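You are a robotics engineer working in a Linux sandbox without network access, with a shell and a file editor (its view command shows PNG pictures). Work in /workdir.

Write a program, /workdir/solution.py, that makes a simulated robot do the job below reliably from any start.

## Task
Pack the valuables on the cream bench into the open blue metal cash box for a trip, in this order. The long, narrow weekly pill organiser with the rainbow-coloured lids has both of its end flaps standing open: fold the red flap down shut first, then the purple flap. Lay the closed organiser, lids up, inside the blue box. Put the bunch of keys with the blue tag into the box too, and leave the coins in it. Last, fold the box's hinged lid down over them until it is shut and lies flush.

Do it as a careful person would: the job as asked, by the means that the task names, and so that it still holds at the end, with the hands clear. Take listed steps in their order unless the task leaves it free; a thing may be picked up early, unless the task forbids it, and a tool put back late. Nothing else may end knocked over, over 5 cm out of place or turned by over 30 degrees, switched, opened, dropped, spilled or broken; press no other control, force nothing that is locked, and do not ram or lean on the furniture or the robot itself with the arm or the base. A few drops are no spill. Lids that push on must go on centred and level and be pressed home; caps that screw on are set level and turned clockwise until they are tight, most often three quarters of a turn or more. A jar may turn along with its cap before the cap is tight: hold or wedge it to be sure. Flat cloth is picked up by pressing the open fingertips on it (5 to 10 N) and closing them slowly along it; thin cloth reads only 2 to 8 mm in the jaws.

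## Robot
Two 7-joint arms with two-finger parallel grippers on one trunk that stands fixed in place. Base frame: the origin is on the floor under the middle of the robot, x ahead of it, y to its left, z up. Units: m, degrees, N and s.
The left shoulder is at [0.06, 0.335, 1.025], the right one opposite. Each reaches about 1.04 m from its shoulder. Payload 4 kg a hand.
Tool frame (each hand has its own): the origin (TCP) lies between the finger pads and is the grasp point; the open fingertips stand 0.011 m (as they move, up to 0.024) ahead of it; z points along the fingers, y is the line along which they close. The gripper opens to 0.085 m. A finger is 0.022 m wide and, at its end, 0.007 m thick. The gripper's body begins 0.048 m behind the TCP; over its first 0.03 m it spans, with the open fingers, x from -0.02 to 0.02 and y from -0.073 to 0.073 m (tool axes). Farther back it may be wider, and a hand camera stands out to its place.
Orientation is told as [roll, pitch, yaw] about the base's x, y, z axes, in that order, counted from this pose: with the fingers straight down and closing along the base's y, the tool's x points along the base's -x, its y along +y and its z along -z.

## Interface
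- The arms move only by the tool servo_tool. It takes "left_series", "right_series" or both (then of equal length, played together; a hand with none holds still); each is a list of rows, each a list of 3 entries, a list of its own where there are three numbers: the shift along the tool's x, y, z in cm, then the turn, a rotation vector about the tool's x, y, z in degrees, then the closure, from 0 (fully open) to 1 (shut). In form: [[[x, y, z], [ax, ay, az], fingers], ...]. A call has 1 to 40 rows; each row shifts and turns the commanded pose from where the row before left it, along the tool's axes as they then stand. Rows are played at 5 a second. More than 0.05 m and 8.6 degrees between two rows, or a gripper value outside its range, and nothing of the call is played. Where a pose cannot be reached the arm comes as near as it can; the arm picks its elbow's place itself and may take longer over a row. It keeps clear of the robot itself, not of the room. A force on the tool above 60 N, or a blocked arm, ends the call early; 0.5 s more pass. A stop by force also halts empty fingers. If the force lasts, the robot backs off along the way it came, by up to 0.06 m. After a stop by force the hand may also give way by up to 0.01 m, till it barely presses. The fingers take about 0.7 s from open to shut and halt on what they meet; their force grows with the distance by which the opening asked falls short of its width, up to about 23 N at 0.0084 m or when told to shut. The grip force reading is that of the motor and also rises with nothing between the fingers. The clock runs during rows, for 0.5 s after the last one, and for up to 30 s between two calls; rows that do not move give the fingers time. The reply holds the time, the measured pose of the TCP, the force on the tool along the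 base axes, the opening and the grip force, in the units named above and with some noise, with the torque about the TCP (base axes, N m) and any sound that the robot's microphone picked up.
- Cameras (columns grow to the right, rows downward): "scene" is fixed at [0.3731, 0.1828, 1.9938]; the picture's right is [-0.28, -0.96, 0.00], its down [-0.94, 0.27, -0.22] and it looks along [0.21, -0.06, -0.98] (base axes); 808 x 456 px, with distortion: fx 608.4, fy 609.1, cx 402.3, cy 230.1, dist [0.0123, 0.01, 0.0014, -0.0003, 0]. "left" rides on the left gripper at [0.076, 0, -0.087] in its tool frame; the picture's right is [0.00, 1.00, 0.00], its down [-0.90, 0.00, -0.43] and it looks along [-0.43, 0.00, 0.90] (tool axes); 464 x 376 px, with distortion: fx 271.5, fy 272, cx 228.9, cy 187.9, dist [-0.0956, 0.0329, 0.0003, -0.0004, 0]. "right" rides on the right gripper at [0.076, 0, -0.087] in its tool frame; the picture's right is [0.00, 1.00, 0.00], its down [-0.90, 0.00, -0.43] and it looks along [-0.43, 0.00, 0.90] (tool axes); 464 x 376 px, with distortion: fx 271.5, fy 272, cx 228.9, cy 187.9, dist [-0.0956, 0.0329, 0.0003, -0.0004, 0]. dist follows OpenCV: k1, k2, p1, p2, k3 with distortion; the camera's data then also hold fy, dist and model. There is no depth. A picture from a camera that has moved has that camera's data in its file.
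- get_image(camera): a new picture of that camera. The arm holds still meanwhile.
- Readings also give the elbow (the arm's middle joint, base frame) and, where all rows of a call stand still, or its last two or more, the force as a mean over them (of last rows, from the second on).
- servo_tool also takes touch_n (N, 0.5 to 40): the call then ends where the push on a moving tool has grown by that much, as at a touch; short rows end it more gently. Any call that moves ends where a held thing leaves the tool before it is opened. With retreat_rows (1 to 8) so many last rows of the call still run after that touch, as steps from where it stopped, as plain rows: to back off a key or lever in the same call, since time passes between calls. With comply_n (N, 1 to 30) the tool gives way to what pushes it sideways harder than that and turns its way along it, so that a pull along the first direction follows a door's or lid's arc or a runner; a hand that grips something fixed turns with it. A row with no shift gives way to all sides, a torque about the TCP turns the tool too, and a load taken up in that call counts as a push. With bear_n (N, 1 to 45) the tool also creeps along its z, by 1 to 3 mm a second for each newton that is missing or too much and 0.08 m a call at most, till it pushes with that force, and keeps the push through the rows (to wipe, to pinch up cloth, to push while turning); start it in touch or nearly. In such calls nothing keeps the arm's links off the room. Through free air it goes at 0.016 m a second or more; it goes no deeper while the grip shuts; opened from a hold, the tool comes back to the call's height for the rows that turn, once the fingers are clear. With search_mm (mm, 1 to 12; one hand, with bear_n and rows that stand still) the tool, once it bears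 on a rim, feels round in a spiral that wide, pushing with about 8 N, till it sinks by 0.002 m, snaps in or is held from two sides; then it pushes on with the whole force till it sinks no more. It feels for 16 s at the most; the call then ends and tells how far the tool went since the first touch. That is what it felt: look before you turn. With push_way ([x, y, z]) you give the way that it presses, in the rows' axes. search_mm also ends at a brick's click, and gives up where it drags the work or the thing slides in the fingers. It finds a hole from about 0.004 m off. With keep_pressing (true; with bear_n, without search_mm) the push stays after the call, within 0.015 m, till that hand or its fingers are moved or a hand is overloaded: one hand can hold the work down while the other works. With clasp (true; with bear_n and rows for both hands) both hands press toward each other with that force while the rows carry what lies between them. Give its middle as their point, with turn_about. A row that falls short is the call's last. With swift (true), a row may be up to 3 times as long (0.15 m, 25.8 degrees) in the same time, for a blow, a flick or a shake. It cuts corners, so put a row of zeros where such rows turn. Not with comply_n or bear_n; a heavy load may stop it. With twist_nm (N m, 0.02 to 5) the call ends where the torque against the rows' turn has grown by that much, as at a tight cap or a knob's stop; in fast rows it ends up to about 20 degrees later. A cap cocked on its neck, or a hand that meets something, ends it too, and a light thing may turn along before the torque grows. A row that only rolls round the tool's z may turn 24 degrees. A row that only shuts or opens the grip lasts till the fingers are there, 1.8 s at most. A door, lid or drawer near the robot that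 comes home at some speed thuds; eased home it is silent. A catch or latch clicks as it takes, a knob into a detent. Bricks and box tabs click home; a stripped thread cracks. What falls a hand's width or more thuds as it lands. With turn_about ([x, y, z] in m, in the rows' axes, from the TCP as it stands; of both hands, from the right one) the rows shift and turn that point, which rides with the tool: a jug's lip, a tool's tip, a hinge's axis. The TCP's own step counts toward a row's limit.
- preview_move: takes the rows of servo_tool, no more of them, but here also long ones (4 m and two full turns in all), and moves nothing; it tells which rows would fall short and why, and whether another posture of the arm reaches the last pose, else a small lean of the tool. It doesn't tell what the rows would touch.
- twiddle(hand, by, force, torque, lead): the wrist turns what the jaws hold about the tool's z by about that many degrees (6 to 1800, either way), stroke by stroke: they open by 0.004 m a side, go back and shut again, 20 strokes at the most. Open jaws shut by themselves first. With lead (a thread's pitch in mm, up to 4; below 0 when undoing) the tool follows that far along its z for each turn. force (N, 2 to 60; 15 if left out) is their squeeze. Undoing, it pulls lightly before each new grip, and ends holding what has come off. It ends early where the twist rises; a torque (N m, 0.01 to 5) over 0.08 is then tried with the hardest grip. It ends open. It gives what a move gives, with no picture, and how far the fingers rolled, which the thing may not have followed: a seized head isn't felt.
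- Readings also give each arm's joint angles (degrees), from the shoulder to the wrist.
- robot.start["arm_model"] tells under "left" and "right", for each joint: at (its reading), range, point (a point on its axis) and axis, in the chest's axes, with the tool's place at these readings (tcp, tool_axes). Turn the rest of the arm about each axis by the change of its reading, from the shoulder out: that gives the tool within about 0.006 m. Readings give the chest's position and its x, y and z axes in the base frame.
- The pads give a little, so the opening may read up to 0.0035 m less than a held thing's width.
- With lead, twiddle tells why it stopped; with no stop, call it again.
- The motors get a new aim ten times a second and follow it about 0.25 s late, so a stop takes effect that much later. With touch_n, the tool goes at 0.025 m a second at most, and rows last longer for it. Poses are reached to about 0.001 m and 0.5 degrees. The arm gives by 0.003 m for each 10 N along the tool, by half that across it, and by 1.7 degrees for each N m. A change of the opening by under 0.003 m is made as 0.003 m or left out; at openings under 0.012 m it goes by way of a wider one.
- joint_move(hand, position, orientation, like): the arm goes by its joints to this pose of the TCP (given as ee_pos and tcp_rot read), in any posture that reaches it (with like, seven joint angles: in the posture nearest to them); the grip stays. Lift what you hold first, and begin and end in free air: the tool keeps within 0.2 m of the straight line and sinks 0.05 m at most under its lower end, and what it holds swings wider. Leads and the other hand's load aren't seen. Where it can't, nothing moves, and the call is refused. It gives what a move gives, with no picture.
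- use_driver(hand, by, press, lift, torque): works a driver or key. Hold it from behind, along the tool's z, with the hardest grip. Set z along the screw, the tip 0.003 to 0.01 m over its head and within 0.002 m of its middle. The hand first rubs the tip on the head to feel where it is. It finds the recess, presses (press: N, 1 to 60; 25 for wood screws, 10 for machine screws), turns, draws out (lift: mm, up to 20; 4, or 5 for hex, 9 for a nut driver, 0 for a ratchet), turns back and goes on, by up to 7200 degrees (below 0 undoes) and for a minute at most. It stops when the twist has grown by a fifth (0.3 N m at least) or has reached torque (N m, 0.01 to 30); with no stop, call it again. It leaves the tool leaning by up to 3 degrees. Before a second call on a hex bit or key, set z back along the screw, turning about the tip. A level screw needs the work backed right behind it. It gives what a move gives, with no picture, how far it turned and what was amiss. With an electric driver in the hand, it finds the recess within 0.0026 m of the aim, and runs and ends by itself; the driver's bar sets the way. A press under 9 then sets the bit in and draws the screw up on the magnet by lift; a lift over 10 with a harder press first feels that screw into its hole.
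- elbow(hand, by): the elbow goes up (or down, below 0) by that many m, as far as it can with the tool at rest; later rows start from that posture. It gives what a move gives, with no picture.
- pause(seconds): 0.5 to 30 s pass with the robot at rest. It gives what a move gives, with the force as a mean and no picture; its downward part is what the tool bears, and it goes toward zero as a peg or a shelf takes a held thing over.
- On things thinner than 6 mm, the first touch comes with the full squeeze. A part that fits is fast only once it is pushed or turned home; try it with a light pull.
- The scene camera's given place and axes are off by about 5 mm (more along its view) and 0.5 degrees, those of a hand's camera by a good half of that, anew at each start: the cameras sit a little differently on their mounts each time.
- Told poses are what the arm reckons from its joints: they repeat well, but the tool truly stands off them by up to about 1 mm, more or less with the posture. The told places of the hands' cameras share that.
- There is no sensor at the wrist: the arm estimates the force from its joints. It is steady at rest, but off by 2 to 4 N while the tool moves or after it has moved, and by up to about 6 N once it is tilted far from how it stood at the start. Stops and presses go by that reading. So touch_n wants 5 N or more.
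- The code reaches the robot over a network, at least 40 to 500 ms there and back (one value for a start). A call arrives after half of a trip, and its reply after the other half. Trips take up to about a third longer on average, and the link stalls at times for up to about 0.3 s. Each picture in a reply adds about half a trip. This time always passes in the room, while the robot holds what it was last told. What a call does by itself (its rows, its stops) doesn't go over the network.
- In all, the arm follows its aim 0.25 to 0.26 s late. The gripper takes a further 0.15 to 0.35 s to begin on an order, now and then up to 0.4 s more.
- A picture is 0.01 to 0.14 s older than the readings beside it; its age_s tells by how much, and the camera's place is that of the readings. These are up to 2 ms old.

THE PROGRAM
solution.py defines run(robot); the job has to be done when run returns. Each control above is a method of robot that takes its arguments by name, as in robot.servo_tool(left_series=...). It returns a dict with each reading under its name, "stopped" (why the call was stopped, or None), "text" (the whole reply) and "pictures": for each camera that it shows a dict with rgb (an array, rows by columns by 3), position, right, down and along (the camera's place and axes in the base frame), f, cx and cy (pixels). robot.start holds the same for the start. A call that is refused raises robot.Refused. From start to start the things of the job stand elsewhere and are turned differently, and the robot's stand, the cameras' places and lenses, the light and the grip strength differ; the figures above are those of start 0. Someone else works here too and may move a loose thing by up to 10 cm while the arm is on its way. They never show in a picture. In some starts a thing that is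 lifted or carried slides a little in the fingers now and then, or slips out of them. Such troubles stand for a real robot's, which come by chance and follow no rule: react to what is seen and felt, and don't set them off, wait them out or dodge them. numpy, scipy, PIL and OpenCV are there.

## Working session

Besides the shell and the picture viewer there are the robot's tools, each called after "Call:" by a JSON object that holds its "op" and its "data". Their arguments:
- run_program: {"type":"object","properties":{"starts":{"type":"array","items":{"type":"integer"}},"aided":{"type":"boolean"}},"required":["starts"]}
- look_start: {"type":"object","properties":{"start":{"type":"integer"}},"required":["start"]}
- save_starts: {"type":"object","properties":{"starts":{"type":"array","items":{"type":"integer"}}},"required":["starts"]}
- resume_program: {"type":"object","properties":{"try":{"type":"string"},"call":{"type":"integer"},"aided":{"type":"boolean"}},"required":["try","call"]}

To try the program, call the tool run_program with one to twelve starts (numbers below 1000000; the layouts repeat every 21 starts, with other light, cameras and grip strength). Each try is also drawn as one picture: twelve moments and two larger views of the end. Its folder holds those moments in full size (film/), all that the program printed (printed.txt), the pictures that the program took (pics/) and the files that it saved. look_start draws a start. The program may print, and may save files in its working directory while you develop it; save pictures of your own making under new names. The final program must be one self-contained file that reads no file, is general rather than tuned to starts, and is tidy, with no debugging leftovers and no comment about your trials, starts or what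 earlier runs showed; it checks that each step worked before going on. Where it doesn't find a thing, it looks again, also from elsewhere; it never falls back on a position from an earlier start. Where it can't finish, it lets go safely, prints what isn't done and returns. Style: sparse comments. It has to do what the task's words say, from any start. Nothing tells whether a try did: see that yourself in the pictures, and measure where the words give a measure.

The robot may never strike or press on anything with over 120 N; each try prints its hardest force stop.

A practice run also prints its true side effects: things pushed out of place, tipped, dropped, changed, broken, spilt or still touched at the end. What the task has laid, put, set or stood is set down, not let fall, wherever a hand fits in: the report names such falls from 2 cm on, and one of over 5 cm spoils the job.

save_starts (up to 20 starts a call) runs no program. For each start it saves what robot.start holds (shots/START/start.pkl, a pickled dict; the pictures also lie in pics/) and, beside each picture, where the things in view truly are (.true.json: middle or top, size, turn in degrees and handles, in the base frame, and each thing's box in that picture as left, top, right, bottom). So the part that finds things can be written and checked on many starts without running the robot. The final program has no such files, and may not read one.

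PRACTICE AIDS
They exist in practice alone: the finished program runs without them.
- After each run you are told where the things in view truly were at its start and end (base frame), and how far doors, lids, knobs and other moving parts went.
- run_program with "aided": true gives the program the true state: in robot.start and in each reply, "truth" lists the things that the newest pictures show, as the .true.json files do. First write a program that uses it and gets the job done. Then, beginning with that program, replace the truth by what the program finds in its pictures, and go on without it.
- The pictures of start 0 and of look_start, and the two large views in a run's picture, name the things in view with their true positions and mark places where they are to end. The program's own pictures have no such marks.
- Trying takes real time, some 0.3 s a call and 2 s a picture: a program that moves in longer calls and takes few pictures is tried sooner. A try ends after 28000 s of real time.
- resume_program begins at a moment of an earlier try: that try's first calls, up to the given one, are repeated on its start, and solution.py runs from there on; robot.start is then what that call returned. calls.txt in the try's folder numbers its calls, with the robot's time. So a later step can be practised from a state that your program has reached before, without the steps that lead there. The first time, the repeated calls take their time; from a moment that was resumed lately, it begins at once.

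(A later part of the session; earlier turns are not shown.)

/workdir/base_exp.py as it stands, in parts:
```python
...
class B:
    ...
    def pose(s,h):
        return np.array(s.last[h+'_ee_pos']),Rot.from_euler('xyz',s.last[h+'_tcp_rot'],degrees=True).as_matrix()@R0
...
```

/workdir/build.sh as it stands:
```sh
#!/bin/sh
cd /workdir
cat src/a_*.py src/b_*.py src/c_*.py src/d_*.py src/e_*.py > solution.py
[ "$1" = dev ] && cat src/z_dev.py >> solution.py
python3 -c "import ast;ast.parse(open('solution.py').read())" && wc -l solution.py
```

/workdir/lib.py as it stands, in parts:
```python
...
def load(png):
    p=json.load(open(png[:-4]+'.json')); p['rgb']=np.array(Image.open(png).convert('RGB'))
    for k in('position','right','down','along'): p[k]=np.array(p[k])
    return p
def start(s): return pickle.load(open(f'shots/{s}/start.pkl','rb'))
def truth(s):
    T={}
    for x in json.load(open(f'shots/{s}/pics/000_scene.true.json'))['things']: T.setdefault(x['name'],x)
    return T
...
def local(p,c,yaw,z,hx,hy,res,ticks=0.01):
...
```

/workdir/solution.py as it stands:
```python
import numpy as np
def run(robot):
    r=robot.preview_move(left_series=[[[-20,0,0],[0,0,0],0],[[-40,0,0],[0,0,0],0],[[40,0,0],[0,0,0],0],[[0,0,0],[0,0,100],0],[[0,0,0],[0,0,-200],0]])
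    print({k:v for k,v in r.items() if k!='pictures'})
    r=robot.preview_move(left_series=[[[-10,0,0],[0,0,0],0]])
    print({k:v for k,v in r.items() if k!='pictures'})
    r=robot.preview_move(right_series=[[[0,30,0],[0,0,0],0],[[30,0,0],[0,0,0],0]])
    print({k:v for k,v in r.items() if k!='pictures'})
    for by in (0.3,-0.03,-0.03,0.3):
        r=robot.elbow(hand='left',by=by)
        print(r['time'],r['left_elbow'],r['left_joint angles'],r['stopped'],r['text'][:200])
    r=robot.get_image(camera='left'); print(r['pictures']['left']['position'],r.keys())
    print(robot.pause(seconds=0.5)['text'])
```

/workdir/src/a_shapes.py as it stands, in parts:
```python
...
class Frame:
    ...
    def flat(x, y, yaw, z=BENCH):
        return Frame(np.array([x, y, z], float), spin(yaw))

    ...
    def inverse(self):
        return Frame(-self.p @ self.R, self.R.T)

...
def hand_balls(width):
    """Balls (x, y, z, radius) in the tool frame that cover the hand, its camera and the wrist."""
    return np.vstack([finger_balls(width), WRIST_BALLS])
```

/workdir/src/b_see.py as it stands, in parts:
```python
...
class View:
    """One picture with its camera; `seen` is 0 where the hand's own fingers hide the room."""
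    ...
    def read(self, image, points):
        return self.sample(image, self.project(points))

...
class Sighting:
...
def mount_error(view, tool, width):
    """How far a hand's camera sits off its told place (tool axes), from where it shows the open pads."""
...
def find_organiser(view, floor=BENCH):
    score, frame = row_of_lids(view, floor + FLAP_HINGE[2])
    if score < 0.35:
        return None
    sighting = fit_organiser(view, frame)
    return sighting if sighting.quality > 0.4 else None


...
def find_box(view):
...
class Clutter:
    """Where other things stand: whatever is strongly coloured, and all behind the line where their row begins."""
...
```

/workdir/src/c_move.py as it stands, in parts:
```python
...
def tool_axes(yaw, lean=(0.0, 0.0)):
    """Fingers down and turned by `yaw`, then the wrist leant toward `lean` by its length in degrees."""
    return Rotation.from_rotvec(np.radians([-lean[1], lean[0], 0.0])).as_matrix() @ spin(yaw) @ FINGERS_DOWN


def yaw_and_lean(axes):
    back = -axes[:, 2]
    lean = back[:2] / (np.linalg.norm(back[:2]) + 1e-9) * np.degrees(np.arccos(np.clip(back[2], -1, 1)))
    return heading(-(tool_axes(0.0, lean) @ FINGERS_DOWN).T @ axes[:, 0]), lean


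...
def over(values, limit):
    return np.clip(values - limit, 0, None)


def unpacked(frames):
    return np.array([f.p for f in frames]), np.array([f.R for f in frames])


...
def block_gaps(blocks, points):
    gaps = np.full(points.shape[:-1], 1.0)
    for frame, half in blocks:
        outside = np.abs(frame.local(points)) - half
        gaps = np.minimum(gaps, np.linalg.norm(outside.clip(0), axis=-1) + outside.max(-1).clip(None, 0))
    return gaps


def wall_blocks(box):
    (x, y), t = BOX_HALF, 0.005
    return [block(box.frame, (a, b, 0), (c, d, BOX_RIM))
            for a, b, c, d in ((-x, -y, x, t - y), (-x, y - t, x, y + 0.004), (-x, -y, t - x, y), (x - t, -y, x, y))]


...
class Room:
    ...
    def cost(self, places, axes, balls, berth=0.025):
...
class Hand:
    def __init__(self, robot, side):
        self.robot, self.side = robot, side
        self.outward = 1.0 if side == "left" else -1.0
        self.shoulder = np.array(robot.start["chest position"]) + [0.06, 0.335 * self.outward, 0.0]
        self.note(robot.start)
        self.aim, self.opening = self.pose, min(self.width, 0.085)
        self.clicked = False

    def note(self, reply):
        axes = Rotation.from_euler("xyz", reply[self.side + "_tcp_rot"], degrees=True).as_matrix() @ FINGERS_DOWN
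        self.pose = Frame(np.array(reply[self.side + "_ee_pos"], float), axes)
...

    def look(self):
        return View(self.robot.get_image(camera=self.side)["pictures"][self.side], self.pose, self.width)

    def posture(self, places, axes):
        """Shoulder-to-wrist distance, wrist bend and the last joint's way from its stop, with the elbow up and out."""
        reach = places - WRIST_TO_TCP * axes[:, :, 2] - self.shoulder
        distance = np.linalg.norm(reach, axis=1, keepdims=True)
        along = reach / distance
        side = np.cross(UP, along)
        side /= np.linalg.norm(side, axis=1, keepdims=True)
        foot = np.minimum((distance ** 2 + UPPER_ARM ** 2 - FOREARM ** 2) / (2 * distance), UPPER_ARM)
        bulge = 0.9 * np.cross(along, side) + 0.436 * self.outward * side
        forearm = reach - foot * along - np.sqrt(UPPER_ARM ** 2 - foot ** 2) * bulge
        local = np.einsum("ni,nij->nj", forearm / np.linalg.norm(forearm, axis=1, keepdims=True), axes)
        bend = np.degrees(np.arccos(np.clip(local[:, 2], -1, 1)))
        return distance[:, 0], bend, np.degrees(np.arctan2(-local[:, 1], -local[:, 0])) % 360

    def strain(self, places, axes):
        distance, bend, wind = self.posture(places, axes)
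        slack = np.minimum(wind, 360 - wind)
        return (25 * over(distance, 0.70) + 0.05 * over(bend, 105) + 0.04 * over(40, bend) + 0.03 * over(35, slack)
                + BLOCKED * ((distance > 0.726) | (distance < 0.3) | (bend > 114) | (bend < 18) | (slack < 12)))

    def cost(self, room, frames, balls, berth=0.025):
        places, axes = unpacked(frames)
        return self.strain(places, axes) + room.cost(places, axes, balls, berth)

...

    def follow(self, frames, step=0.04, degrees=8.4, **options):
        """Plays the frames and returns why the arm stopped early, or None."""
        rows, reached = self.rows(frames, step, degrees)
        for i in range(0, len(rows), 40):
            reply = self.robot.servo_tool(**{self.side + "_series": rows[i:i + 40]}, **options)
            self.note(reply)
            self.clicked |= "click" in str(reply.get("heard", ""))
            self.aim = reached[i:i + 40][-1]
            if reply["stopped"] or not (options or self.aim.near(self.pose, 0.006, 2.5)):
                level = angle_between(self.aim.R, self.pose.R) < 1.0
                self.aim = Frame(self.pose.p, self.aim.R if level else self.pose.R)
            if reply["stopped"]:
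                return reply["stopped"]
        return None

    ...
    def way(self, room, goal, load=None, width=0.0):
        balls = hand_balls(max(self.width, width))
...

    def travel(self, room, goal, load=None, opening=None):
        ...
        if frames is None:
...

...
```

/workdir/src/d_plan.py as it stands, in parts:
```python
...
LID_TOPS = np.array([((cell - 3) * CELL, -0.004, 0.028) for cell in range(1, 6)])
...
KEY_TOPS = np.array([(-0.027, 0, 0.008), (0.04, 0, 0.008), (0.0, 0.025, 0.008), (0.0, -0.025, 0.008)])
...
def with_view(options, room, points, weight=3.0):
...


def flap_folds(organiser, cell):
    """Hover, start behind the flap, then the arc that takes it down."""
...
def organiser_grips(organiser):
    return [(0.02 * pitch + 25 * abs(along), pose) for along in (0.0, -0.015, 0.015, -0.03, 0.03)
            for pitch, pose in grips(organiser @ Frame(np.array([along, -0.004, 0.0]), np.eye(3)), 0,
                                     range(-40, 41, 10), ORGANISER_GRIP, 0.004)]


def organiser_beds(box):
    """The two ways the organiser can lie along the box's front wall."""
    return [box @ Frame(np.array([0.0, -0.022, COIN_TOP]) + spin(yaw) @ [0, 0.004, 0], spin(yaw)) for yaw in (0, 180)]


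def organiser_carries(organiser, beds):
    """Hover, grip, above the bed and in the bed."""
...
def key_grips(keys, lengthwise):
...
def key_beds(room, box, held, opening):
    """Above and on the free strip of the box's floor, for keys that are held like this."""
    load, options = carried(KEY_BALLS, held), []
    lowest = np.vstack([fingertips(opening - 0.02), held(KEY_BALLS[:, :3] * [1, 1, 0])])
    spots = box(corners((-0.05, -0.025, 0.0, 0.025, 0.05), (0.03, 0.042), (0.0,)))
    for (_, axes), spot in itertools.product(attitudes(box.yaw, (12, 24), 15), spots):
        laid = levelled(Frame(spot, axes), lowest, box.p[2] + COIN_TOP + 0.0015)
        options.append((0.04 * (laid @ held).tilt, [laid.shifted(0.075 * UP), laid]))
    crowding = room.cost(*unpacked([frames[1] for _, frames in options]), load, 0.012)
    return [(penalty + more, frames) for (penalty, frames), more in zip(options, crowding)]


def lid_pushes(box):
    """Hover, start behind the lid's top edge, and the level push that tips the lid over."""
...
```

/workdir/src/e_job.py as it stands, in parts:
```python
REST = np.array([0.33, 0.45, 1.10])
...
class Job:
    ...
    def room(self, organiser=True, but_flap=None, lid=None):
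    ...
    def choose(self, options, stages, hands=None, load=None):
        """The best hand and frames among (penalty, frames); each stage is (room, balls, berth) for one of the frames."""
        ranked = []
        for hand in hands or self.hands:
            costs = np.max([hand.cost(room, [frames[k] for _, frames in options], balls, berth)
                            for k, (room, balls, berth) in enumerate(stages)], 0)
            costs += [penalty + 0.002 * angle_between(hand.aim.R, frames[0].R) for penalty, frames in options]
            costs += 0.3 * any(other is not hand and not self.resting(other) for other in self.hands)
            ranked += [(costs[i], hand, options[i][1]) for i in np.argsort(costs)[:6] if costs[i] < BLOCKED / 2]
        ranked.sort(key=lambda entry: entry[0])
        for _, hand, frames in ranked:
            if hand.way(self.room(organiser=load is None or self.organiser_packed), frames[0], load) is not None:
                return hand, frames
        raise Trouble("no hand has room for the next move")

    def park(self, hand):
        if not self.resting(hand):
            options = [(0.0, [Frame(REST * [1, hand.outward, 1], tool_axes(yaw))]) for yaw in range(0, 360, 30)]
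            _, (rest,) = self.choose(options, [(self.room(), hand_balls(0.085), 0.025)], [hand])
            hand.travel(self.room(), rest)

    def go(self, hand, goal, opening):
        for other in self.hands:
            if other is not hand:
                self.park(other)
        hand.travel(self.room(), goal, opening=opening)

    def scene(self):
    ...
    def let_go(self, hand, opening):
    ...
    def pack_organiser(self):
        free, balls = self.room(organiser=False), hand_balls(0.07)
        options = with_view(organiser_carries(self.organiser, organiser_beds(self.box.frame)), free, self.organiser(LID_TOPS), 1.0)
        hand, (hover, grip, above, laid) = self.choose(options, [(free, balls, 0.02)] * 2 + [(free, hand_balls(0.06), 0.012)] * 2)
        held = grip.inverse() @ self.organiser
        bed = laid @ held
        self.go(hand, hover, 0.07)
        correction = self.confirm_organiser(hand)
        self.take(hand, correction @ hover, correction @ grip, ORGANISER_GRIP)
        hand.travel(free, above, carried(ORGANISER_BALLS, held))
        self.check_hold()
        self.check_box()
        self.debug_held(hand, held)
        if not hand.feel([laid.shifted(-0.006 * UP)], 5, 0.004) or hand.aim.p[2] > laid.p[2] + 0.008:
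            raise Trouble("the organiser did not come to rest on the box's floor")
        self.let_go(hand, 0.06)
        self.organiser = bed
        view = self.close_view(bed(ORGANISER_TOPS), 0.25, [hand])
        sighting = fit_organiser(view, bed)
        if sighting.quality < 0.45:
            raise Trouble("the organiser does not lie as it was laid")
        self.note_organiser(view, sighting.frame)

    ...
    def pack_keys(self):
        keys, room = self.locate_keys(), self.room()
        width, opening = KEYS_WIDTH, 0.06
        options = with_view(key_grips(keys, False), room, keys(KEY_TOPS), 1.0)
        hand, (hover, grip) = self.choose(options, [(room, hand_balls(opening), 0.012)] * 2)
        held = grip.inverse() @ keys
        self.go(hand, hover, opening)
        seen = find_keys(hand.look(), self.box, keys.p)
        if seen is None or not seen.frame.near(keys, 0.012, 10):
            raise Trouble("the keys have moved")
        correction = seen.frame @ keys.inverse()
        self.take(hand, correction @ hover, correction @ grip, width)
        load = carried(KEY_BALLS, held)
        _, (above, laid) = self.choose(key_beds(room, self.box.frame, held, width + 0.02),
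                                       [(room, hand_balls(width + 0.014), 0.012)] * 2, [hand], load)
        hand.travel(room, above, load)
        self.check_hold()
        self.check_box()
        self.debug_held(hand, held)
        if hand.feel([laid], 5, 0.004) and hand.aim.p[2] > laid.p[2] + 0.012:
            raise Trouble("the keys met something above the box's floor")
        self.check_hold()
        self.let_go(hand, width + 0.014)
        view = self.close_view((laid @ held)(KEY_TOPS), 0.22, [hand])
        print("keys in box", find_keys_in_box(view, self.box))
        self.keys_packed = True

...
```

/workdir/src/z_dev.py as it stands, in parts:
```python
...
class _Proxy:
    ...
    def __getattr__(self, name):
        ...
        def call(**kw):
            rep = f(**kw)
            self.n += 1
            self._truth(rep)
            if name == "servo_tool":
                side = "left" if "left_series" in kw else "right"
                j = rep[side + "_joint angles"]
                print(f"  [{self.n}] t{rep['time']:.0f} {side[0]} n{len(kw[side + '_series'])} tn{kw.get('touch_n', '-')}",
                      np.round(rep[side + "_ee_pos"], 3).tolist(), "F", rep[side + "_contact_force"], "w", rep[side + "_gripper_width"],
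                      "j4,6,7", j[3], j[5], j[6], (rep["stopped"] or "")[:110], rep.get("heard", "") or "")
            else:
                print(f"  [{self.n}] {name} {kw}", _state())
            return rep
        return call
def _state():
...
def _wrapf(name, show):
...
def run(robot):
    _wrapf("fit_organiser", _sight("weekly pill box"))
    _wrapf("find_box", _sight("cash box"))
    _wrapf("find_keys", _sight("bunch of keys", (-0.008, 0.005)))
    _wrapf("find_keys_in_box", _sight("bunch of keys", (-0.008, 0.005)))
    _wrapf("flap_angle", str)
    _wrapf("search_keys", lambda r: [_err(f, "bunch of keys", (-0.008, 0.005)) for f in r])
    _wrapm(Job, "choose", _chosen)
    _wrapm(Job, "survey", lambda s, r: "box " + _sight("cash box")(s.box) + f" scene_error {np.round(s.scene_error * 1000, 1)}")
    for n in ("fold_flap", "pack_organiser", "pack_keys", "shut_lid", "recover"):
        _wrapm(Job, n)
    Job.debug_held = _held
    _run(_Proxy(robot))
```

Call:
{"op": "run_program", "data": {"starts": [5], "aided": true}}

```text
start 5: the program ran to its end; ended at 9 s after 9 calls; force stops 0; side effects: none; picture: runs/011_start5/film.png
truly, at the start (base frame, m): monday lid of the pill box middle [0.581, 0.325, 0.858], turned to 110.0 degrees (shut 0.0, open 110.0); sunday lid of the pill box middle [0.688, 0.182, 0.858], turned to 110.0 degrees (shut 0.0, open 110.0); weekly pill box middle [0.613, 0.238, 0.821], turned -53.0 degrees; cash box top [0.62, -0.113, 0.814], turned -91.0 degrees; bunch of keys middle [0.602, -0.298, 0.813], turned -29.0 degrees; cash box lid middle [0.75, -0.116, 0.944], turned to 105.0 degrees (shut 0.0, open 105.0); tuesday lid of the pill box middle [0.574, 0.283, 0.834], turned to -0.0 degrees (shut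 0.0, open 110.0); wednesday lid of the pill box middle [0.592, 0.259, 0.834], turned to -0.0 degrees (shut 0.0, open 110.0); thursday lid of the pill box middle [0.61, 0.235, 0.834], turned to -0.0 degrees (shut 0.0, open 110.0); coin middle [0.605, -0.113, 0.815], turned 179.0 degrees; coin middle [0.606, -0.083, 0.815], turned 179.0 degrees; coin middle [0.604, -0.143, 0.815], turned 179.0 degrees; cash box middle [0.62, -0.113, 0.836], turned -91.0 degrees; friday lid of the pill box middle [0.628, 0.212, 0.834], turned to -0.0 degrees (shut 0.0, open 110.0); saturday lid of the pill box middle [0.645, 0.188, 0.834], turned to -0.0 degrees (shut 0.0, open 110.0); coin middle [0.635, -0.113, 0.815], turned 179.0 degrees
truly, at the end (base frame, m): monday lid of the pill box middle [0.581, 0.325, 0.858], turned to 110.0 degrees (shut 0.0, open 110.0); sunday lid of the pill box middle [0.688, 0.182, 0.858], turned to 110.0 degrees (shut 0.0, open 110.0); weekly pill box middle [0.613, 0.238, 0.821], turned -53.0 degrees; cash box top [0.62, -0.113, 0.814], turned -91.0 degrees; bunch of keys middle [0.602, -0.298, 0.813], turned -29.0 degrees; cash box lid middle [0.75, -0.116, 0.944], turned to 105.0 degrees (shut 0.0, open 105.0); tuesday lid of the pill box middle [0.574, 0.283, 0.834], turned to -0.0 degrees (shut 0.0, open 110.0); wednesday lid of the pill box middle [0.592, 0.259, 0.834], turned to -0.0 degrees (shut 0.0, open 110.0); thursday lid of the pill box middle [0.61, 0.235, 0.834], turned to -0.0 degrees (shut 0.0, open 110.0); coin middle [0.605, -0.113, 0.815], turned 179.0 degrees; coin middle [0.606, -0.083, 0.815], turned 179.0 degrees; coin middle [0.604, -0.143, 0.815], turned 179.0 degrees; cash box middle [0.62, -0.113, 0.836], turned -91.0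 degrees; friday lid of the pill box middle [0.628, 0.212, 0.834], turned to -0.0 degrees (shut 0.0, open 110.0); saturday lid of the pill box middle [0.645, 0.188, 0.834], turned to -0.0 degrees (shut 0.0, open 110.0); coin middle [0.635, -0.113, 0.815], turned 179.0 degrees
truly, parts that move: monday lid of the pill box turns from 0 (shut) to 110 (open) degrees: 110 at the start, 110 to 110 on the way, 110 at the end; sunday lid of the pill box turns from 0 (shut) to 110 (open) degrees: 110 at the start, 110 to 110 on the way, 110 at the end; cash box lid turns from 0 (shut) to 105 (open) degrees: 105 at the start, 105 to 105 on the way, 105 at the end; tuesday lid of the pill box turns from 0 (shut) to 110 (open) degrees: -0 at the start, -0 to -0 on the way, -0 at the end; wednesday lid of the pill box turns from 0 (shut) to 110 (open) degrees: -0 at the start, -0 to -0 on the way, -0 at the end; thursday lid of the pill box turns from 0 (shut) to 110 (open) degrees: -0 at the start, -0 to -0 on the way, -0 at the end; friday lid of the pill box turns from 0 (shut) to 110 (open) degrees: -0 at the start, -0 to -0 on the way, -0 at the end; saturday lid of the pill box turns from 0 (shut) to 110 (open) degrees: -0 at the start, -0 to -0 on the way, -0 at the end
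les': [[0.611, 0.199, 0.834]], 'moves': 'turns', 'axis': [-0.6, 0.8, 0.0], 'pivot': [0.647, 0.226, 0.835], 'now': -0.0, 'shut_open': [0.0, 110.0]}, {'name': 'saturday lid of the pill box', 'centre': [0.645, 0.188, 0.834], 'handles': [[0.628, 0.175, 0.834]], 'moves': 'turns', 'axis': [-0.6, 0.8, 0.0], 'pivot': [0.665, 0.202, 0.835], 'now': -0.0, 'shut_open': [0.0, 110.0]}, {'name': 'coin', 'centre': [0.635, -0.113, 0.815], 'size': [0.024, 0.024, 0.002], 'yaw': 179.0, 'tilt': 0, 'foot_top_z': [0.814, 0.816]}]}
2.1 [0.112, 0.3933, 1.4381] [-43.7, 11.9, -72.4, 75.0, 11.5, 101.1, 153.9] None time: 2.1
left_ee_pos: [0.3855, 0.2508, 1.1902]
left_tcp_rot: [0.0, -0.1, 0.0]
left_contact_force: [0.6, 0.0, 0.2]
left_wrist_torque: [-0.2, 0.09, 0.1]
left_gripper_width: 0.0851
left_grasp_force: 0.1
3.8 [0.1678, 0.46, 1.4099] [-46.1, 24.5, -95.8, 75.0, 25.4, 105.9, 137.3] None time: 3.8
left_ee_pos: [0.3855, 0.2508, 1.1901]
left_tcp_rot: [-0.1, -0.1, 0.0]
left_contact_force: [-0.9, 0.8, 0.6]
left_wrist_torque: [-0.18, 0.02, -0.15]
left_gripper_width: 0.0851
left_grasp_force
5.2 [0.2181, 0.4888, 1.3809] [-41.8, 33.0, -106.5, 75.0, 34.1, 111.4, 126.3] None time: 5.2
left_ee_pos: [0.3856, 0.2509, 1.19]
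left_tcp_rot: [-0.1, 0.0, 0.0]
left_contact_force: [0.9, -0.5, -0.1]
left_wrist_torque: [0.05, 0.2, 0.02]
left_gripper_width: 0.0851
left_grasp_force: 0.0
7.1 [0.1171, 0.4019, 1.4359] [-45.2, 13.3, -76.3, 75.0, 13.2, 101.5, 151.9] None time: 7.1
left_ee_pos: [0.3854, 0.2508, 1.1902]
left_tcp_rot: [0.0, 0.0, 0.0]
left_contact_force: [0.5, 0.0, 0.2]
left_wrist_torque: [-0.18, 0.21, -0.07]
left_gripper_width: 0.0851
left_grasp_force: 0
[0.3095 0.2514 1.2773] dict_keys(['stopped', 'text', 'taken', 'truth', 'pictures'])
time: 8.6
left_ee_pos: [0.3855, 0.2509, 1.1902]
left_tcp_rot: [0.0, 0.0, 0.0]
left_contact_force: [0.6, 0.0, 0.2]
left_mean force: [0.58, 0.09, 0.24]
left_wrist_torque: [-0.17, 0.23, -0.07]
left_gripper_width: 0.0851
left_grasp_force: 0.1
left_joint angles: [-45.2, 13.4, -76.4, 75.0, 13.3, 101.5, 151.9]
left_elbow: [0.1171, 0.4019, 1.4359]
right_ee_pos: [0.3631, -0.0993, 1.1709]
right_tcp_rot: [0.0, 0.0, 0.0]
right_contact_force: [0.2, 0.3, 0.1]
right_mean force: [0.22, 0.26, 0.0]
right_wrist_torque: [-0.07, 0.0, 0.07]
right_gripper_width: 0.0851
right_grasp_force: 0.0
right_joint angles: [36.9, 9.5, -0.2, 73.1, 0.0, 97.4, 142.8]
right_elbow: [0.118, -0.2929, 1.4401]
chest position: [-0.0, 0.0, 1.0246]
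chest axes: [[1.0, 0.0, 0.0], [0.0, 1.0, 0.0], [0.0, 0.0, 1.0]]
```

```bash
cd /workdir && head -3 runs/011_start5/printed.txt | sed "s/'truth'.*//" | cut -c1-1500
```

```text
{'stopped': None, 'text': 'left hand would fall short: row 2, 3, 4, 5 (row 2: joint 6 at its end (1 is at the shoulder); short by 0.387 m and 0.0 degrees; another posture of the arm reaches the last pose)', 'left hand would fall short': 'row 2, 3, 4, 5 (row 2: joint 6 at its end (1 is at the shoulder); short by 0.387 m and 0.0 degrees; another posture of the arm reaches the last pose)', 
{'stopped': None, 'text': 'every row is in reach', 'every row is in reach': '', 
{'stopped': None, 'text': 'right hand would fall short: row 1, 2 (row 1: joint 6 at its end (1 is at the shoulder); short by 0.042 m and 2.0 degrees; another posture of the arm reaches the last pose)', 'right hand would fall short': 'row 1, 2 (row 1: joint 6 at its end (1 is at the shoulder); short by 0.042 m and 2.0 degrees; another posture of the arm reaches the last pose)', 
```

```bash
cd /workdir && cat > t_plan.py <<'E'
import sys,time,glob,pickle,os
exec(''.join(open(f).read() for f in sorted(glob.glob('src/[a-e]_*.py'))))
import lib
class R:
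    Refused=KeyError
    def preview_move(s,**k): return {'text':'every row is in reach'}
def make(s):
    r=R(); r.start=lib.start(s); T=lib.truth(s)
    j=Job(r)
    for h in j.hands:
        h.aim=h.pose=Frame(REST*[1,h.outward,1],tool_axes(180+23*h.outward)); h.joints=[0,0,0,0,0,0,0]
    O=T['weekly pill box'];B=T['cash box'];K=T['bunch of keys']
    j.box=Sighting(Frame.flat(*B['top'][:2],B['yaw']),1,105.)
    j.organiser=Frame.flat(*O['centre'][:2],O['yaw'])
    k=Frame.flat(*K['centre'][:2],K['yaw']); j.keys=Frame(k((-.008,.005,0)),k.R)
    fn=f'v/clutter{s}.pkl'
    if not os.path.exists(fn):
        v=View(r.start['pictures']['scene']); pickle.dump(Clutter(v,find_box(v),find_organiser(v).frame),open(fn,'wb'))
    j.clutter=pickle.load(open(fn,'rb'))
    return j
E
python3 - <<'E'
import os; os.chdir('/workdir')
exec(open('t_plan.py').read())
j=make(5); j.standing=set()
free=j.room(organiser=False)
o=organiser_carries(j.organiser, organiser_beds(j.box.frame))
h=j.hands[0]
for k,w,b in((0,.07,.02),(1,.07,.02),(2,.06,.012),(3,.06,.012)):
    P,A=unpacked([f[k] for _,f in o])
    print(k,h.strain(P,A).min(),free.cost(P,A,hand_balls(w),b).min())
f=o[8][1][3]; B=hand_balls(0.06); C=f(B[:,:3]); g=block_gaps(free.blocks,C)-B[:,3]
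print(np.round(j.box.frame.local(f.p),4))
for i in np.argsort(g)[:6]: print(np.round(B[i],4),np.round(j.box.frame.local(C[i]),4),g[i].round(4))
E
```

```text
0 0.0 0.0
1 0.0 0.0
2 0.0 0.0
3 0.0 101.58790765193935
[-0.     -0.022   0.0315]
[ 0.    -0.048 -0.035  0.016] [-0.     -0.07    0.0664] 0.0002
[ 0.    -0.036 -0.028  0.012] [-0.     -0.058   0.0594] 0.01
[ 0.005 -0.037 -0.004  0.007] [-0.005  -0.059   0.0354] 0.013
[ 0.005 -0.037 -0.014  0.007] [-0.005  -0.059   0.0454] 0.013
[ 0.005 -0.037  0.006  0.007] [-0.005  -0.059   0.0254] 0.013
[-0.005 -0.037 -0.014  0.007] [ 0.005  -0.059   0.0454] 0.013
```

```bash
cd /workdir && python3 - <<'E'
s=open('src/c_move.py').read()
s=s.replace("(x, y), t = BOX_HALF, 0.005","(x, y), t = BOX_HALF, 0.003")
open('src/c_move.py','w').write(s)
s=open('src/d_plan.py').read()
s=s.replace("ORGANISER_GRIP, 0.004)]","ORGANISER_GRIP, 0.007)]").replace("[0.0, -0.022, COIN_TOP]","[0.0, -0.020, COIN_TOP]")
open('src/d_plan.py','w').write(s)
E
cat > t_p1.py <<'E'
exec(open('t_plan.py').read())
def best(j,options,stages,hands=None):
    out=[]
    for hand in hands or j.hands:
        C=np.array([hand.cost(room,[f[k] for _,f in options],b,be) for k,(room,b,be) in enumerate(stages)])
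        c=C.max(0)+[p for p,_ in options]
        i=np.argmin(c); f=options[i][1]; y,l=yaw_and_lean(f[-1].R)
        g=min((block_gaps(room.blocks,f[k](b[:,:3]))-b[:,3]).min() for k,(room,b,be) in enumerate(stages))
        out.append((c[i],'%s %.1f L%2.0f g%2.0f'%(hand.side[0],c[i],np.linalg.norm(l),g*1000),f))
    return min(out,key=lambda x:x[0])
for s in range(21):
    j=make(s); line='%2d'%s
    shut=hand_balls(0)
    for cell in (0,6):
        whole,rest=j.room(),j.room(organiser=False,but_flap=cell)
        o=with_view(flap_folds(j.organiser,cell),whole,j.organiser(LID_TOPS),2.0)
        line+=' |F '+best(j,o,[(whole, shut, 0.02), (whole, shut, 0.0)] + [(rest, shut, 0.02)] * 5)[1]
        j.standing.discard(cell)
    free=j.room(organiser=False)
    o=with_view(organiser_carries(j.organiser, organiser_beds(j.box.frame)), free, j.organiser(LID_TOPS), 1.0)
    line+=' |O '+best(j,o,[(free, hand_balls(.07), 0.02)] * 2 + [(free, hand_balls(0.056), 0.012)] * 2)[1]
    j.organiser=organiser_beds(j.box.frame)[0]; room=j.room()
    o=with_view(key_grips(j.keys, False), room, j.keys(KEY_TOPS), 1.0)
    c,t,f=best(j,o,[(room, hand_balls(.06), 0.012)] * 2); line+=' |K '+t
    held=f[1].inverse()@j.keys
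    c,t,f=best(j,key_beds(room,j.box.frame,held,0.057),[(room, hand_balls(0.051), 0.012)] * 2,[j.hands[t[0]=='r']]); line+=' |P '+t+' %s'%np.round(j.box.frame.local(f[1].p)[:2]*1000).astype(int)
    line+=' |L '+best(j,lid_pushes(j.box.frame),[(j.room(), shut, 0.012)] * 2 + [(j.room(lid=angle), WRIST_BALLS, 0.02) for angle in (90, 62)])[1]
    print(line)
E
python3 t_p1.py
```

```text
 0 |F l 0.5 L15 g 9 |F l 0.8 L15 g 9 |O l 2.6 L30 g 4 |K r 0.0 L 0 g67 |P r 1.4 L24 g10 [-50  42] |L r 0.5 L30 g 9
 1 |F l 0.1 L 0 g11 |F l 0.1 L 0 g11 |O l 1.0 L20 g 6 |K r 0.0 L 0 g52 |P r 1.5 L24 g 9 [25 42] |L r 0.0 L 0 g26
 2 |F l 0.9 L30 g19 |F l 0.1 L 0 g11 |O l 0.7 L 0 g 6 |K r 0.0 L 0 g165 |P r 1.4 L24 g10 [-25  42] |L l 0.0 L 0 g27
 3 |F l 1.3 L15 g 9 |F l 0.1 L 0 g11 |O l 1.1 L20 g 6 |K r 0.0 L 0 g111 |P r 1.4 L24 g10 [25 42] |L r 1.0 L45 g12
 4 |F l 0.5 L15 g12 |F l 0.1 L 0 g11 |O l 0.7 L 0 g 6 |K r 1.1 L 0 g263 |P r 1.9 L12 g14 [-50  30] |L l 0.0 L 0 g26
 5 |F l 0.1 L 0 g11 |F l 0.3 L 0 g11 |O l 0.7 L10 g 6 |K r 2.3 L20 g 4 |P r 1.4 L24 g10 [ 0 42] |L r 0.4 L30 g25
 6 |F l 0.1 L 0 g11 |F l 0.1 L 0 g11 |O l 0.7 L 0 g 6 |K r 0.1 L 0 g308 |P r 1.5 L24 g10 [50 42] |L l 0.3 L30 g17
 7 |F l 0.1 L 0 g11 |F l 0.1 L 0 g11 |O l 0.7 L10 g 6 |K r 0.0 L 0 g165 |P r 1.8 L24 g 8 [-50  30] |L l 0.0 L 0 g26
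 8 |F l 1.6 L15 g11 |F l 1.7 L15 g11 |O l 0.8 L 0 g 6 |K r 0.9 L 0 g84 |P r 1.8 L12 g18 [25 42] |L r 0.0 L 0 g26
 9 |F l 0.1 L 0 g11 |F l 0.1 L 0 g11 |O l 0.7 L10 g 6 |K r 0.0 L 0 g189 |P r 1.5 L24 g15 [-25  42] |L l 0.4 L30 g18
10 |F l 0.8 L30 g 8 |F l 0.7 L15 g 8 |O l 0.7 L10 g 6 |K r 0.6 L10 g15 |P r 1.4 L12 g14 [25 30] |L r 0.8 L45 g12
11 |F l 0.6 L 0 g14 |F l 0.1 L 0 g11 |O l 0.7 L 0 g 6 |K r 0.0 L 0 g320 |P r 1.5 L24 g10 [50 42] |L l 0.3 L30 g13
12 |F l 0.1 L 0 g11 |F l 1.6 L15 g 8 |O l 1.0 L10 g 6 |K r 0.1 L 0 g113 |P r 1.4 L24 g10 [50 42] |L r 0.6 L30 g 8
13 |F l 0.1 L 0 g11 |F l 0.3 L 0 g11 |O l 0.7 L 0 g 6 |K r 0.0 L 0 g142 |P r 1.4 L24 g10 [ 0 42] |L r 0.5 L30 g11
14 |F l 1.4 L15 g 9 |F l 0.1 L 0 g11 |O l 0.7 L10 g 6 |K r 0.0 L 0 g253 |P r 1.4 L24 g10 [25 42] |L r 0.5 L45 g12
15 |F l 0.1 L 0 g11 |F l 0.1 L 0 g11 |O l 0.7 L 0 g 6 |K r 0.0 L 0 g69 |P r 1.5 L24 g17 [50 42] |L l 0.1 L 0 g27
16 |F l 0.1 L 0 g 9 |F l 0.1 L 0 g11 |O l 0.7 L 0 g 6 |K r 1.2 L10 g233 |P r 1.4 L24 g10 [-50  42] |L l 0.0 L 0 g27
17 |F l 0.1 L 0 g11 |F l 0.5 L 0 g14 |O l 0.7 L 0 g 6 |K r 0.3 L 0 g60 |P r 1.6 L24 g 8 [-50  42] |L l 0.0 L 0 g26
18 |F l 0.1 L 0 g11 |F l 0.8 L15 g 9 |O l 0.7 L 0 g 6 |K r 0.0 L 0 g15 |P r 1.9 L12 g18 [-25  42] |L r 0.0 L 0 g26
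19 |F l 0.1 L 0 g11 |F l 0.1 L 0 g11 |O l 0.7 L10 g 6 |K r 0.3 L 0 g172 |P r 1.5 L24 g12 [50 42] |L r 0.3 L30 g18
20 |F l 1.6 L30 g 9 |F l 0.1 L 0 g11 |O l 0.7 L10 g 6 |K r 0.0 L 0 g318 |P r 1.4 L24 g10 [25 42] |L l 0.1 L 0 g26
```

```bash
cd /workdir && python3 - <<'E'
s=open('src/c_move.py').read()
s=s.replace('''        self.clicked = False

    def note''','''        self.clicked = False
        self.mount_error, self.mount_score = np.zeros(3), 0.0

    def note''')
old=s[s.index("    def look(self):"):s.index("    def posture(")]
new='''    def look(self):
        picture = self.robot.get_image(camera=self.side)["pictures"][self.side]
        if self.width > 0.08:
            error, score = mount_error(View(picture), self.pose, self.width)
            if score > self.mount_score:
                self.mount_error, self.mount_score = error, score
        return View({**picture, "position": picture["position"] + self.pose.R @ self.mount_error}, self.pose, self.width)

'''
s=s.replace(old,new)
s=s.replace('''    def follow(self, frames''','''    def reaches(self, frames):
        frames = frames[:-1:int(np.ceil(len(frames) / 30))] + frames[-1:]
        rows, _ = self.rows(frames, 1.0, 60.0)
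        return "fall short" not in self.robot.preview_move(**{self.side + "_series": rows[:40]})["text"]

    def follow(self, frames''')
s+='''
    def relax(self):
        """Brings the arm back to its plain elbow-up posture without moving the hand."""
        like = self.outward * np.array([-35.0, 0.0, -15.0, 0.0, 0.0, 0.0, 0.0]) + [0, 10, 0, 97, 0, 85, 0]
        like[6] = self.joints[6]
        if np.abs(like - self.joints).max() > 40:
            orientation = Rotation.from_matrix(self.aim.R @ FINGERS_DOWN).as_euler("xyz", degrees=True)
            self.note(self.robot.joint_move(hand=self.side, position=self.aim.p.tolist(),
                                            orientation=orientation.tolist(), like=like.tolist()))
'''
open('src/c_move.py','w').write(s)

s=open('src/d_plan.py').read()
s=s.replace('''    crowding = room.cost(*unpacked([frames[1] for _, frames in options]), load, 0.012)
    return [(penalty + more, frames) for (penalty, frames), more in zip(options, crowding)]
''','''    gaps = block_gaps(room.blocks, np.array([frames[1](load[:, :3]) for _, frames in options])).min(1) - 0.005
    return [(penalty + 120 * over(0.004, gap), frames) for (penalty, frames), gap in zip(options, gaps)]
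''').replace("(0.03, 0.042), (0.0,)","(0.03, 0.036, 0.043, 0.05), (0.0,)").replace("(-0.05, -0.025, 0.0, 0.025, 0.05)","(-0.05, 0.0, 0.05)").replace("0.04 * (laid @ held).tilt","0.06 * (laid @ held).tilt")
open('src/d_plan.py','w').write(s)

s=open('src/e_job.py').read()
s=s.replace('''            costs = np.max([hand.cost(room, [frames[k] for _, frames in options], balls, berth)
                            for k, (room, balls, berth) in enumerate(stages)], 0)
''','''            costs = np.array([hand.cost(room, [frames[k] for _, frames in options], balls, berth)
                              for k, (room, balls, berth) in enumerate(stages)])
            costs = costs.max(0) + costs.mean(0)
''')
s=s.replace('''            if hand.way(self.room(organiser=load is None or self.organiser_packed), frames[0], load) is not None:
                return hand, frames
''','''            way = hand.way(self.room(organiser=load is None or self.organiser_packed), frames[0], load)
            if way is not None:
                for other in self.hands:
                    if other is not hand:
                        self.park(other)
                if hand.reaches(way + frames[:2]):
                    return hand, frames
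''')
s=s.replace('''            _, (rest,) = self.choose(options, [(self.room(), hand_balls(0.085), 0.025)], [hand])
            hand.travel(self.room(), rest)
''','''            hand.travel(self.room(), Frame(REST * [1, hand.outward, 1], tool_axes(float(np.clip(hand.yaw, 110, 250)))))
            hand.relax()
''').replace('''            options = [(0.0, [Frame(REST * [1, hand.outward, 1], tool_axes(yaw))]) for yaw in range(0, 360, 30)]
''','')
s=s.replace('''        for other in self.hands:
            if other is not hand:
                self.park(other)
        hand.travel(self.room(), goal, opening=opening)
''','''        hand.travel(self.room(), goal, opening=opening)
''')
s=s.replace('''            costs += 0.3 * any(''','''            costs += [5 * over(-hand.outward * frames[0].p[1], 0.05) for _, frames in options]
            costs += 0.3 * any(''')
s=s.replace("[(free, hand_balls(0.06), 0.012)]","[(free, hand_balls(0.056), 0.012)]").replace("self.let_go(hand, 0.06)","self.let_go(hand, 0.056)")
s=s.replace("width, opening = KEYS_WIDTH, 0.06","width, opening = KEYS_WIDTH, 0.057")
open('src/e_job.py','w').write(s)

s=open('src/z_dev.py').read()
s=s.replace('''"j4,6,7", j[3], j[5], j[6],''','''"j", np.round(j).astype(int).tolist(),''')
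s=s.replace('''            else:
                print(f"  [{self.n}] {name} {kw}", _state())''','''            elif name == "preview_move":
                if "fall short" in rep["text"]:
                    print(f"  [{self.n}] PREVIEW", rep["text"])
            elif name == "joint_move":
                print(f"  [{self.n}] joint_move", rep[kw["hand"] + "_joint angles"], rep["stopped"])
            else:
                print(f"  [{self.n}] {name} {kw.get('camera')}", _state())''')
s=s.replace('''(rep["stopped"] or "")[:110]''','''(rep["stopped"] or "").replace("the force on the tool changed by as much as was asked", "TOUCH").split("; the comm")[0][:150]''')
s=s.replace('''    _wrapf("flap_angle", str)''','''    _wrapf("flap_angle", str)
    _wrapf("mount_error", lambda r: f"{np.round(r[0] * 1000, 1)} {r[1]:.2f}")''')
open('src/z_dev.py','w').write(s)
E
./build.sh dev
```

```text
1391 solution.py
```

Call:
{"op": "run_program", "data": {"starts": [5], "aided": true}}

```text
start 5: the program ran to its end; ended at 195 s after 80 calls; force stops 0; side effects: none; picture: runs/012_start5/film.png
truly, at the start (base frame, m): monday lid of the pill box middle [0.581, 0.325, 0.858], turned to 110.0 degrees (shut 0.0, open 110.0); sunday lid of the pill box middle [0.688, 0.182, 0.858], turned to 110.0 degrees (shut 0.0, open 110.0); weekly pill box middle [0.613, 0.238, 0.821], turned -53.0 degrees; cash box top [0.62, -0.113, 0.814], turned -91.0 degrees; bunch of keys middle [0.602, -0.298, 0.813], turned -29.0 degrees; cash box lid middle [0.75, -0.116, 0.944], turned to 105.0 degrees (shut 0.0, open 105.0); tuesday lid of the pill box middle [0.574, 0.283, 0.834], turned to -0.0 degrees (shut 0.0, open 110.0); wednesday lid of the pill box middle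 [0.592, 0.259, 0.834], turned to -0.0 degrees (shut 0.0, open 110.0); thursday lid of the pill box middle [0.61, 0.235, 0.834], turned to -0.0 degrees (shut 0.0, open 110.0); coin middle [0.605, -0.113, 0.815], turned 179.0 degrees; coin middle [0.606, -0.083, 0.815], turned 179.0 degrees; coin middle [0.604, -0.143, 0.815], turned 179.0 degrees; cash box middle [0.62, -0.113, 0.836], turned -91.0 degrees; friday lid of the pill box middle [0.628, 0.212, 0.834], turned to -0.0 degrees (shut 0.0, open 110.0); saturday lid of the pill box middle [0.645, 0.188, 0.834], turned to -0.0 degrees (shut 0.0, open 110.0); coin middle [0.635, -0.113, 0.815], turned 179.0 degrees
truly, at the end (base frame, m): monday lid of the pill box middle [0.596, -0.023, 0.84], turned to -0.0 degrees (shut 0.0, open 110.0); sunday lid of the pill box middle [0.601, -0.201, 0.84], turned to -0.0 degrees (shut 0.0, open 110.0); weekly pill box middle [0.602, -0.112, 0.827], turned -88.0 degrees; cash box top [0.62, -0.113, 0.814], turned -91.0 degrees; bunch of keys middle [0.656, -0.053, 0.817], turned 177.0 degrees; cash box lid middle [0.618, -0.113, 0.886], turned to -0.0 degrees (shut 0.0, open 105.0)
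truly, parts that move: monday lid of the pill box turns from 0 (shut) to 110 (open) degrees: 110 at the start, -0 to 110 on the way, -0 at the end; sunday lid of the pill box turns from 0 (shut) to 110 (open) degrees: 110 at the start, -0 to 110 on the way, -0 at the end; cash box lid turns from 0 (shut) to 105 (open) degrees: 105 at the start, -0 to 105 on the way, -0 at the end; tuesday lid of the pill box turns from 0 (shut) to 110 (open) degrees: -0 at the start, -0 to -0 on the way, -0 at the end; wednesday lid of the pill box turns from 0 (shut) to 110 (open) degrees: -0 at the start, -0 to -0 on the way, -0 at the end; thursday lid of the pill box turns from 0 (shut) to 110 (open) degrees: -0 at the start, -0 to -0 on the way, -0 at the end; friday lid of the pill box turns from 0 (shut) to 110 (open) degrees: -0 at the start, -0 to -0 on the way, -0 at the end; saturday lid of the pill box turns from 0 (shut) to 110 (open) degrees: -0 at the start, -0 to -0 on the way, -0 at the end
 tilt 4.0 ERR [1.5, -0.6] 3.6
  [63] t152 r n19 tn5 [0.656, -0.06, 0.844] F [-0.4, -0.3, 0.5] w 0.0368 j [33, 45, 6, 84, 14, 32, 138]  
  [64] t154 r n1 tn- [0.656, -0.06, 0.844] F [-0.3, -0.2, 0.1] w 0.0512 j [33, 45, 6, 84, 14, 32, 138]  
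  [65] t155 r n5 tn- [0.656, -0.06, 0.916] F [0.6, -0.4, -1.1] w 0.0512 j [33, 39, 5, 79, 12, 41, 141]  
    choose: right [0.631, -0.1, 0.944] yaw -120 lean [-11.0, -11.0] d0.587 bend 57-57 wind 203/203 (0.1s)
  [67] t161 r n18 tn- [0.63, -0.097, 0.944] F [0.3, -0.7, -0.8] w 0.0851 j [32, 38, 23, 76, -26, 58, 58]  
  [68] get_image right  O[0.602, -0.112, 0.827] -88.0 t0 K[0.656, -0.053, 0.817] 177.0 t0 B[0.62, -0.113, 0.836] -91.0 t0 cas105.0
    mount_error: [-3.5  0.  -2.1] 0.32 (0.4s)
    find_keys_in_box: q0.66 lid 0.0 [0.66, -0.057, 0.816] yaw 170.0 tilt 0.0 ERR [-3.6, 1.2] -7.0 (2.4s)
keys in box Sighting(frame=Frame(p=array([ 0.66008739, -0.0572078 ,  0.816     ]), R=array([[-0.98480775, -0.17364818,  0.        ],
       [ 0.17364818, -0.98480775,  0.        ],
       [ 0.        ,  0.        ,  1.        ]])), quality=0.6649891138076782, lid=0.0)
== shut_lid
    choose: right [0.656, -0.177, 1.032] yaw -122 lean [-30.0, 0.0] d0.701 bend 53-72 wind 214/187 (0.8s)
  [70] t171 r n18 tn- [0.816, -0.178, 1.081] F [0.7, -0.5, -0.2] w 0.0 j [23, 48, 30, 37, -19, 69, 53]  
  [71] t174 r n10 tn9 [0.816, -0.178, 1.03] F [0.0, -0.2, -0.3] w 0.0 j [24, 48, 29, 46, -19, 60, 54]  
  [72] t180 r n32 tn20 [0.654, -0.175, 1.031] F [0.6, 0.2, 0.5] w 0.0 j [42, 26, 34, 87, -11, 42, 51]  click
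    choose: right [0.578, -0.104, 0.936] yaw -122 lean [-0.0, -0.0] d0.623 bend 75-79 wind 199/197 (0.3s)
  [74] t183 r n6 tn- [0.579, -0.104, 0.965] F [0.1, -0.6, -0.9] w 0.0 j [38, 40, 29, 67, -18, 78, 48]  
  [75] t186 r n9 tn12 [0.576, -0.103, 0.935] F [1.6, -0.5, -0.5] w 0.0 j [38, 41, 28, 71, -19, 73, 48]  
  [76] t189 r n20 tn6 [0.575, -0.103, 0.916] F [1.0, -0.3, 0.8] w 0.0 j [38, 42, 27, 72, -19, 70, 48] stopped in row 12 (right hand): TOUCH 
lid top 0.08211527006304753 True False
  [77] t190 r n2 tn- [0.578, -0.104, 0.936] F [0.4, -0.1, 0.4] w 0.0 j [37, 41, 27, 70, -18, 73, 48]  
  [78] t191 r n3 tn- [0.578, -0.104, 0.986] F [0.5, 0.3, 0.2] w 0.0 j [37, 39, 27, 64, -17, 80, 47]  
  [79] t195 r n16 tn- [0.331, -0.452, 1.101] F [0.8, -0.1, -0.6] w 0.0 j [18, -4, 40, 99, 2, 84, 80]  
  [80] get_image scene  O[0.602, -0.112, 0.827] -88.0 t0 K[0.656, -0.053, 0.817] 177.0 t0 B[0.62, -0.113, 0.836] -91.0 t0 
The box is packed and shut.
```

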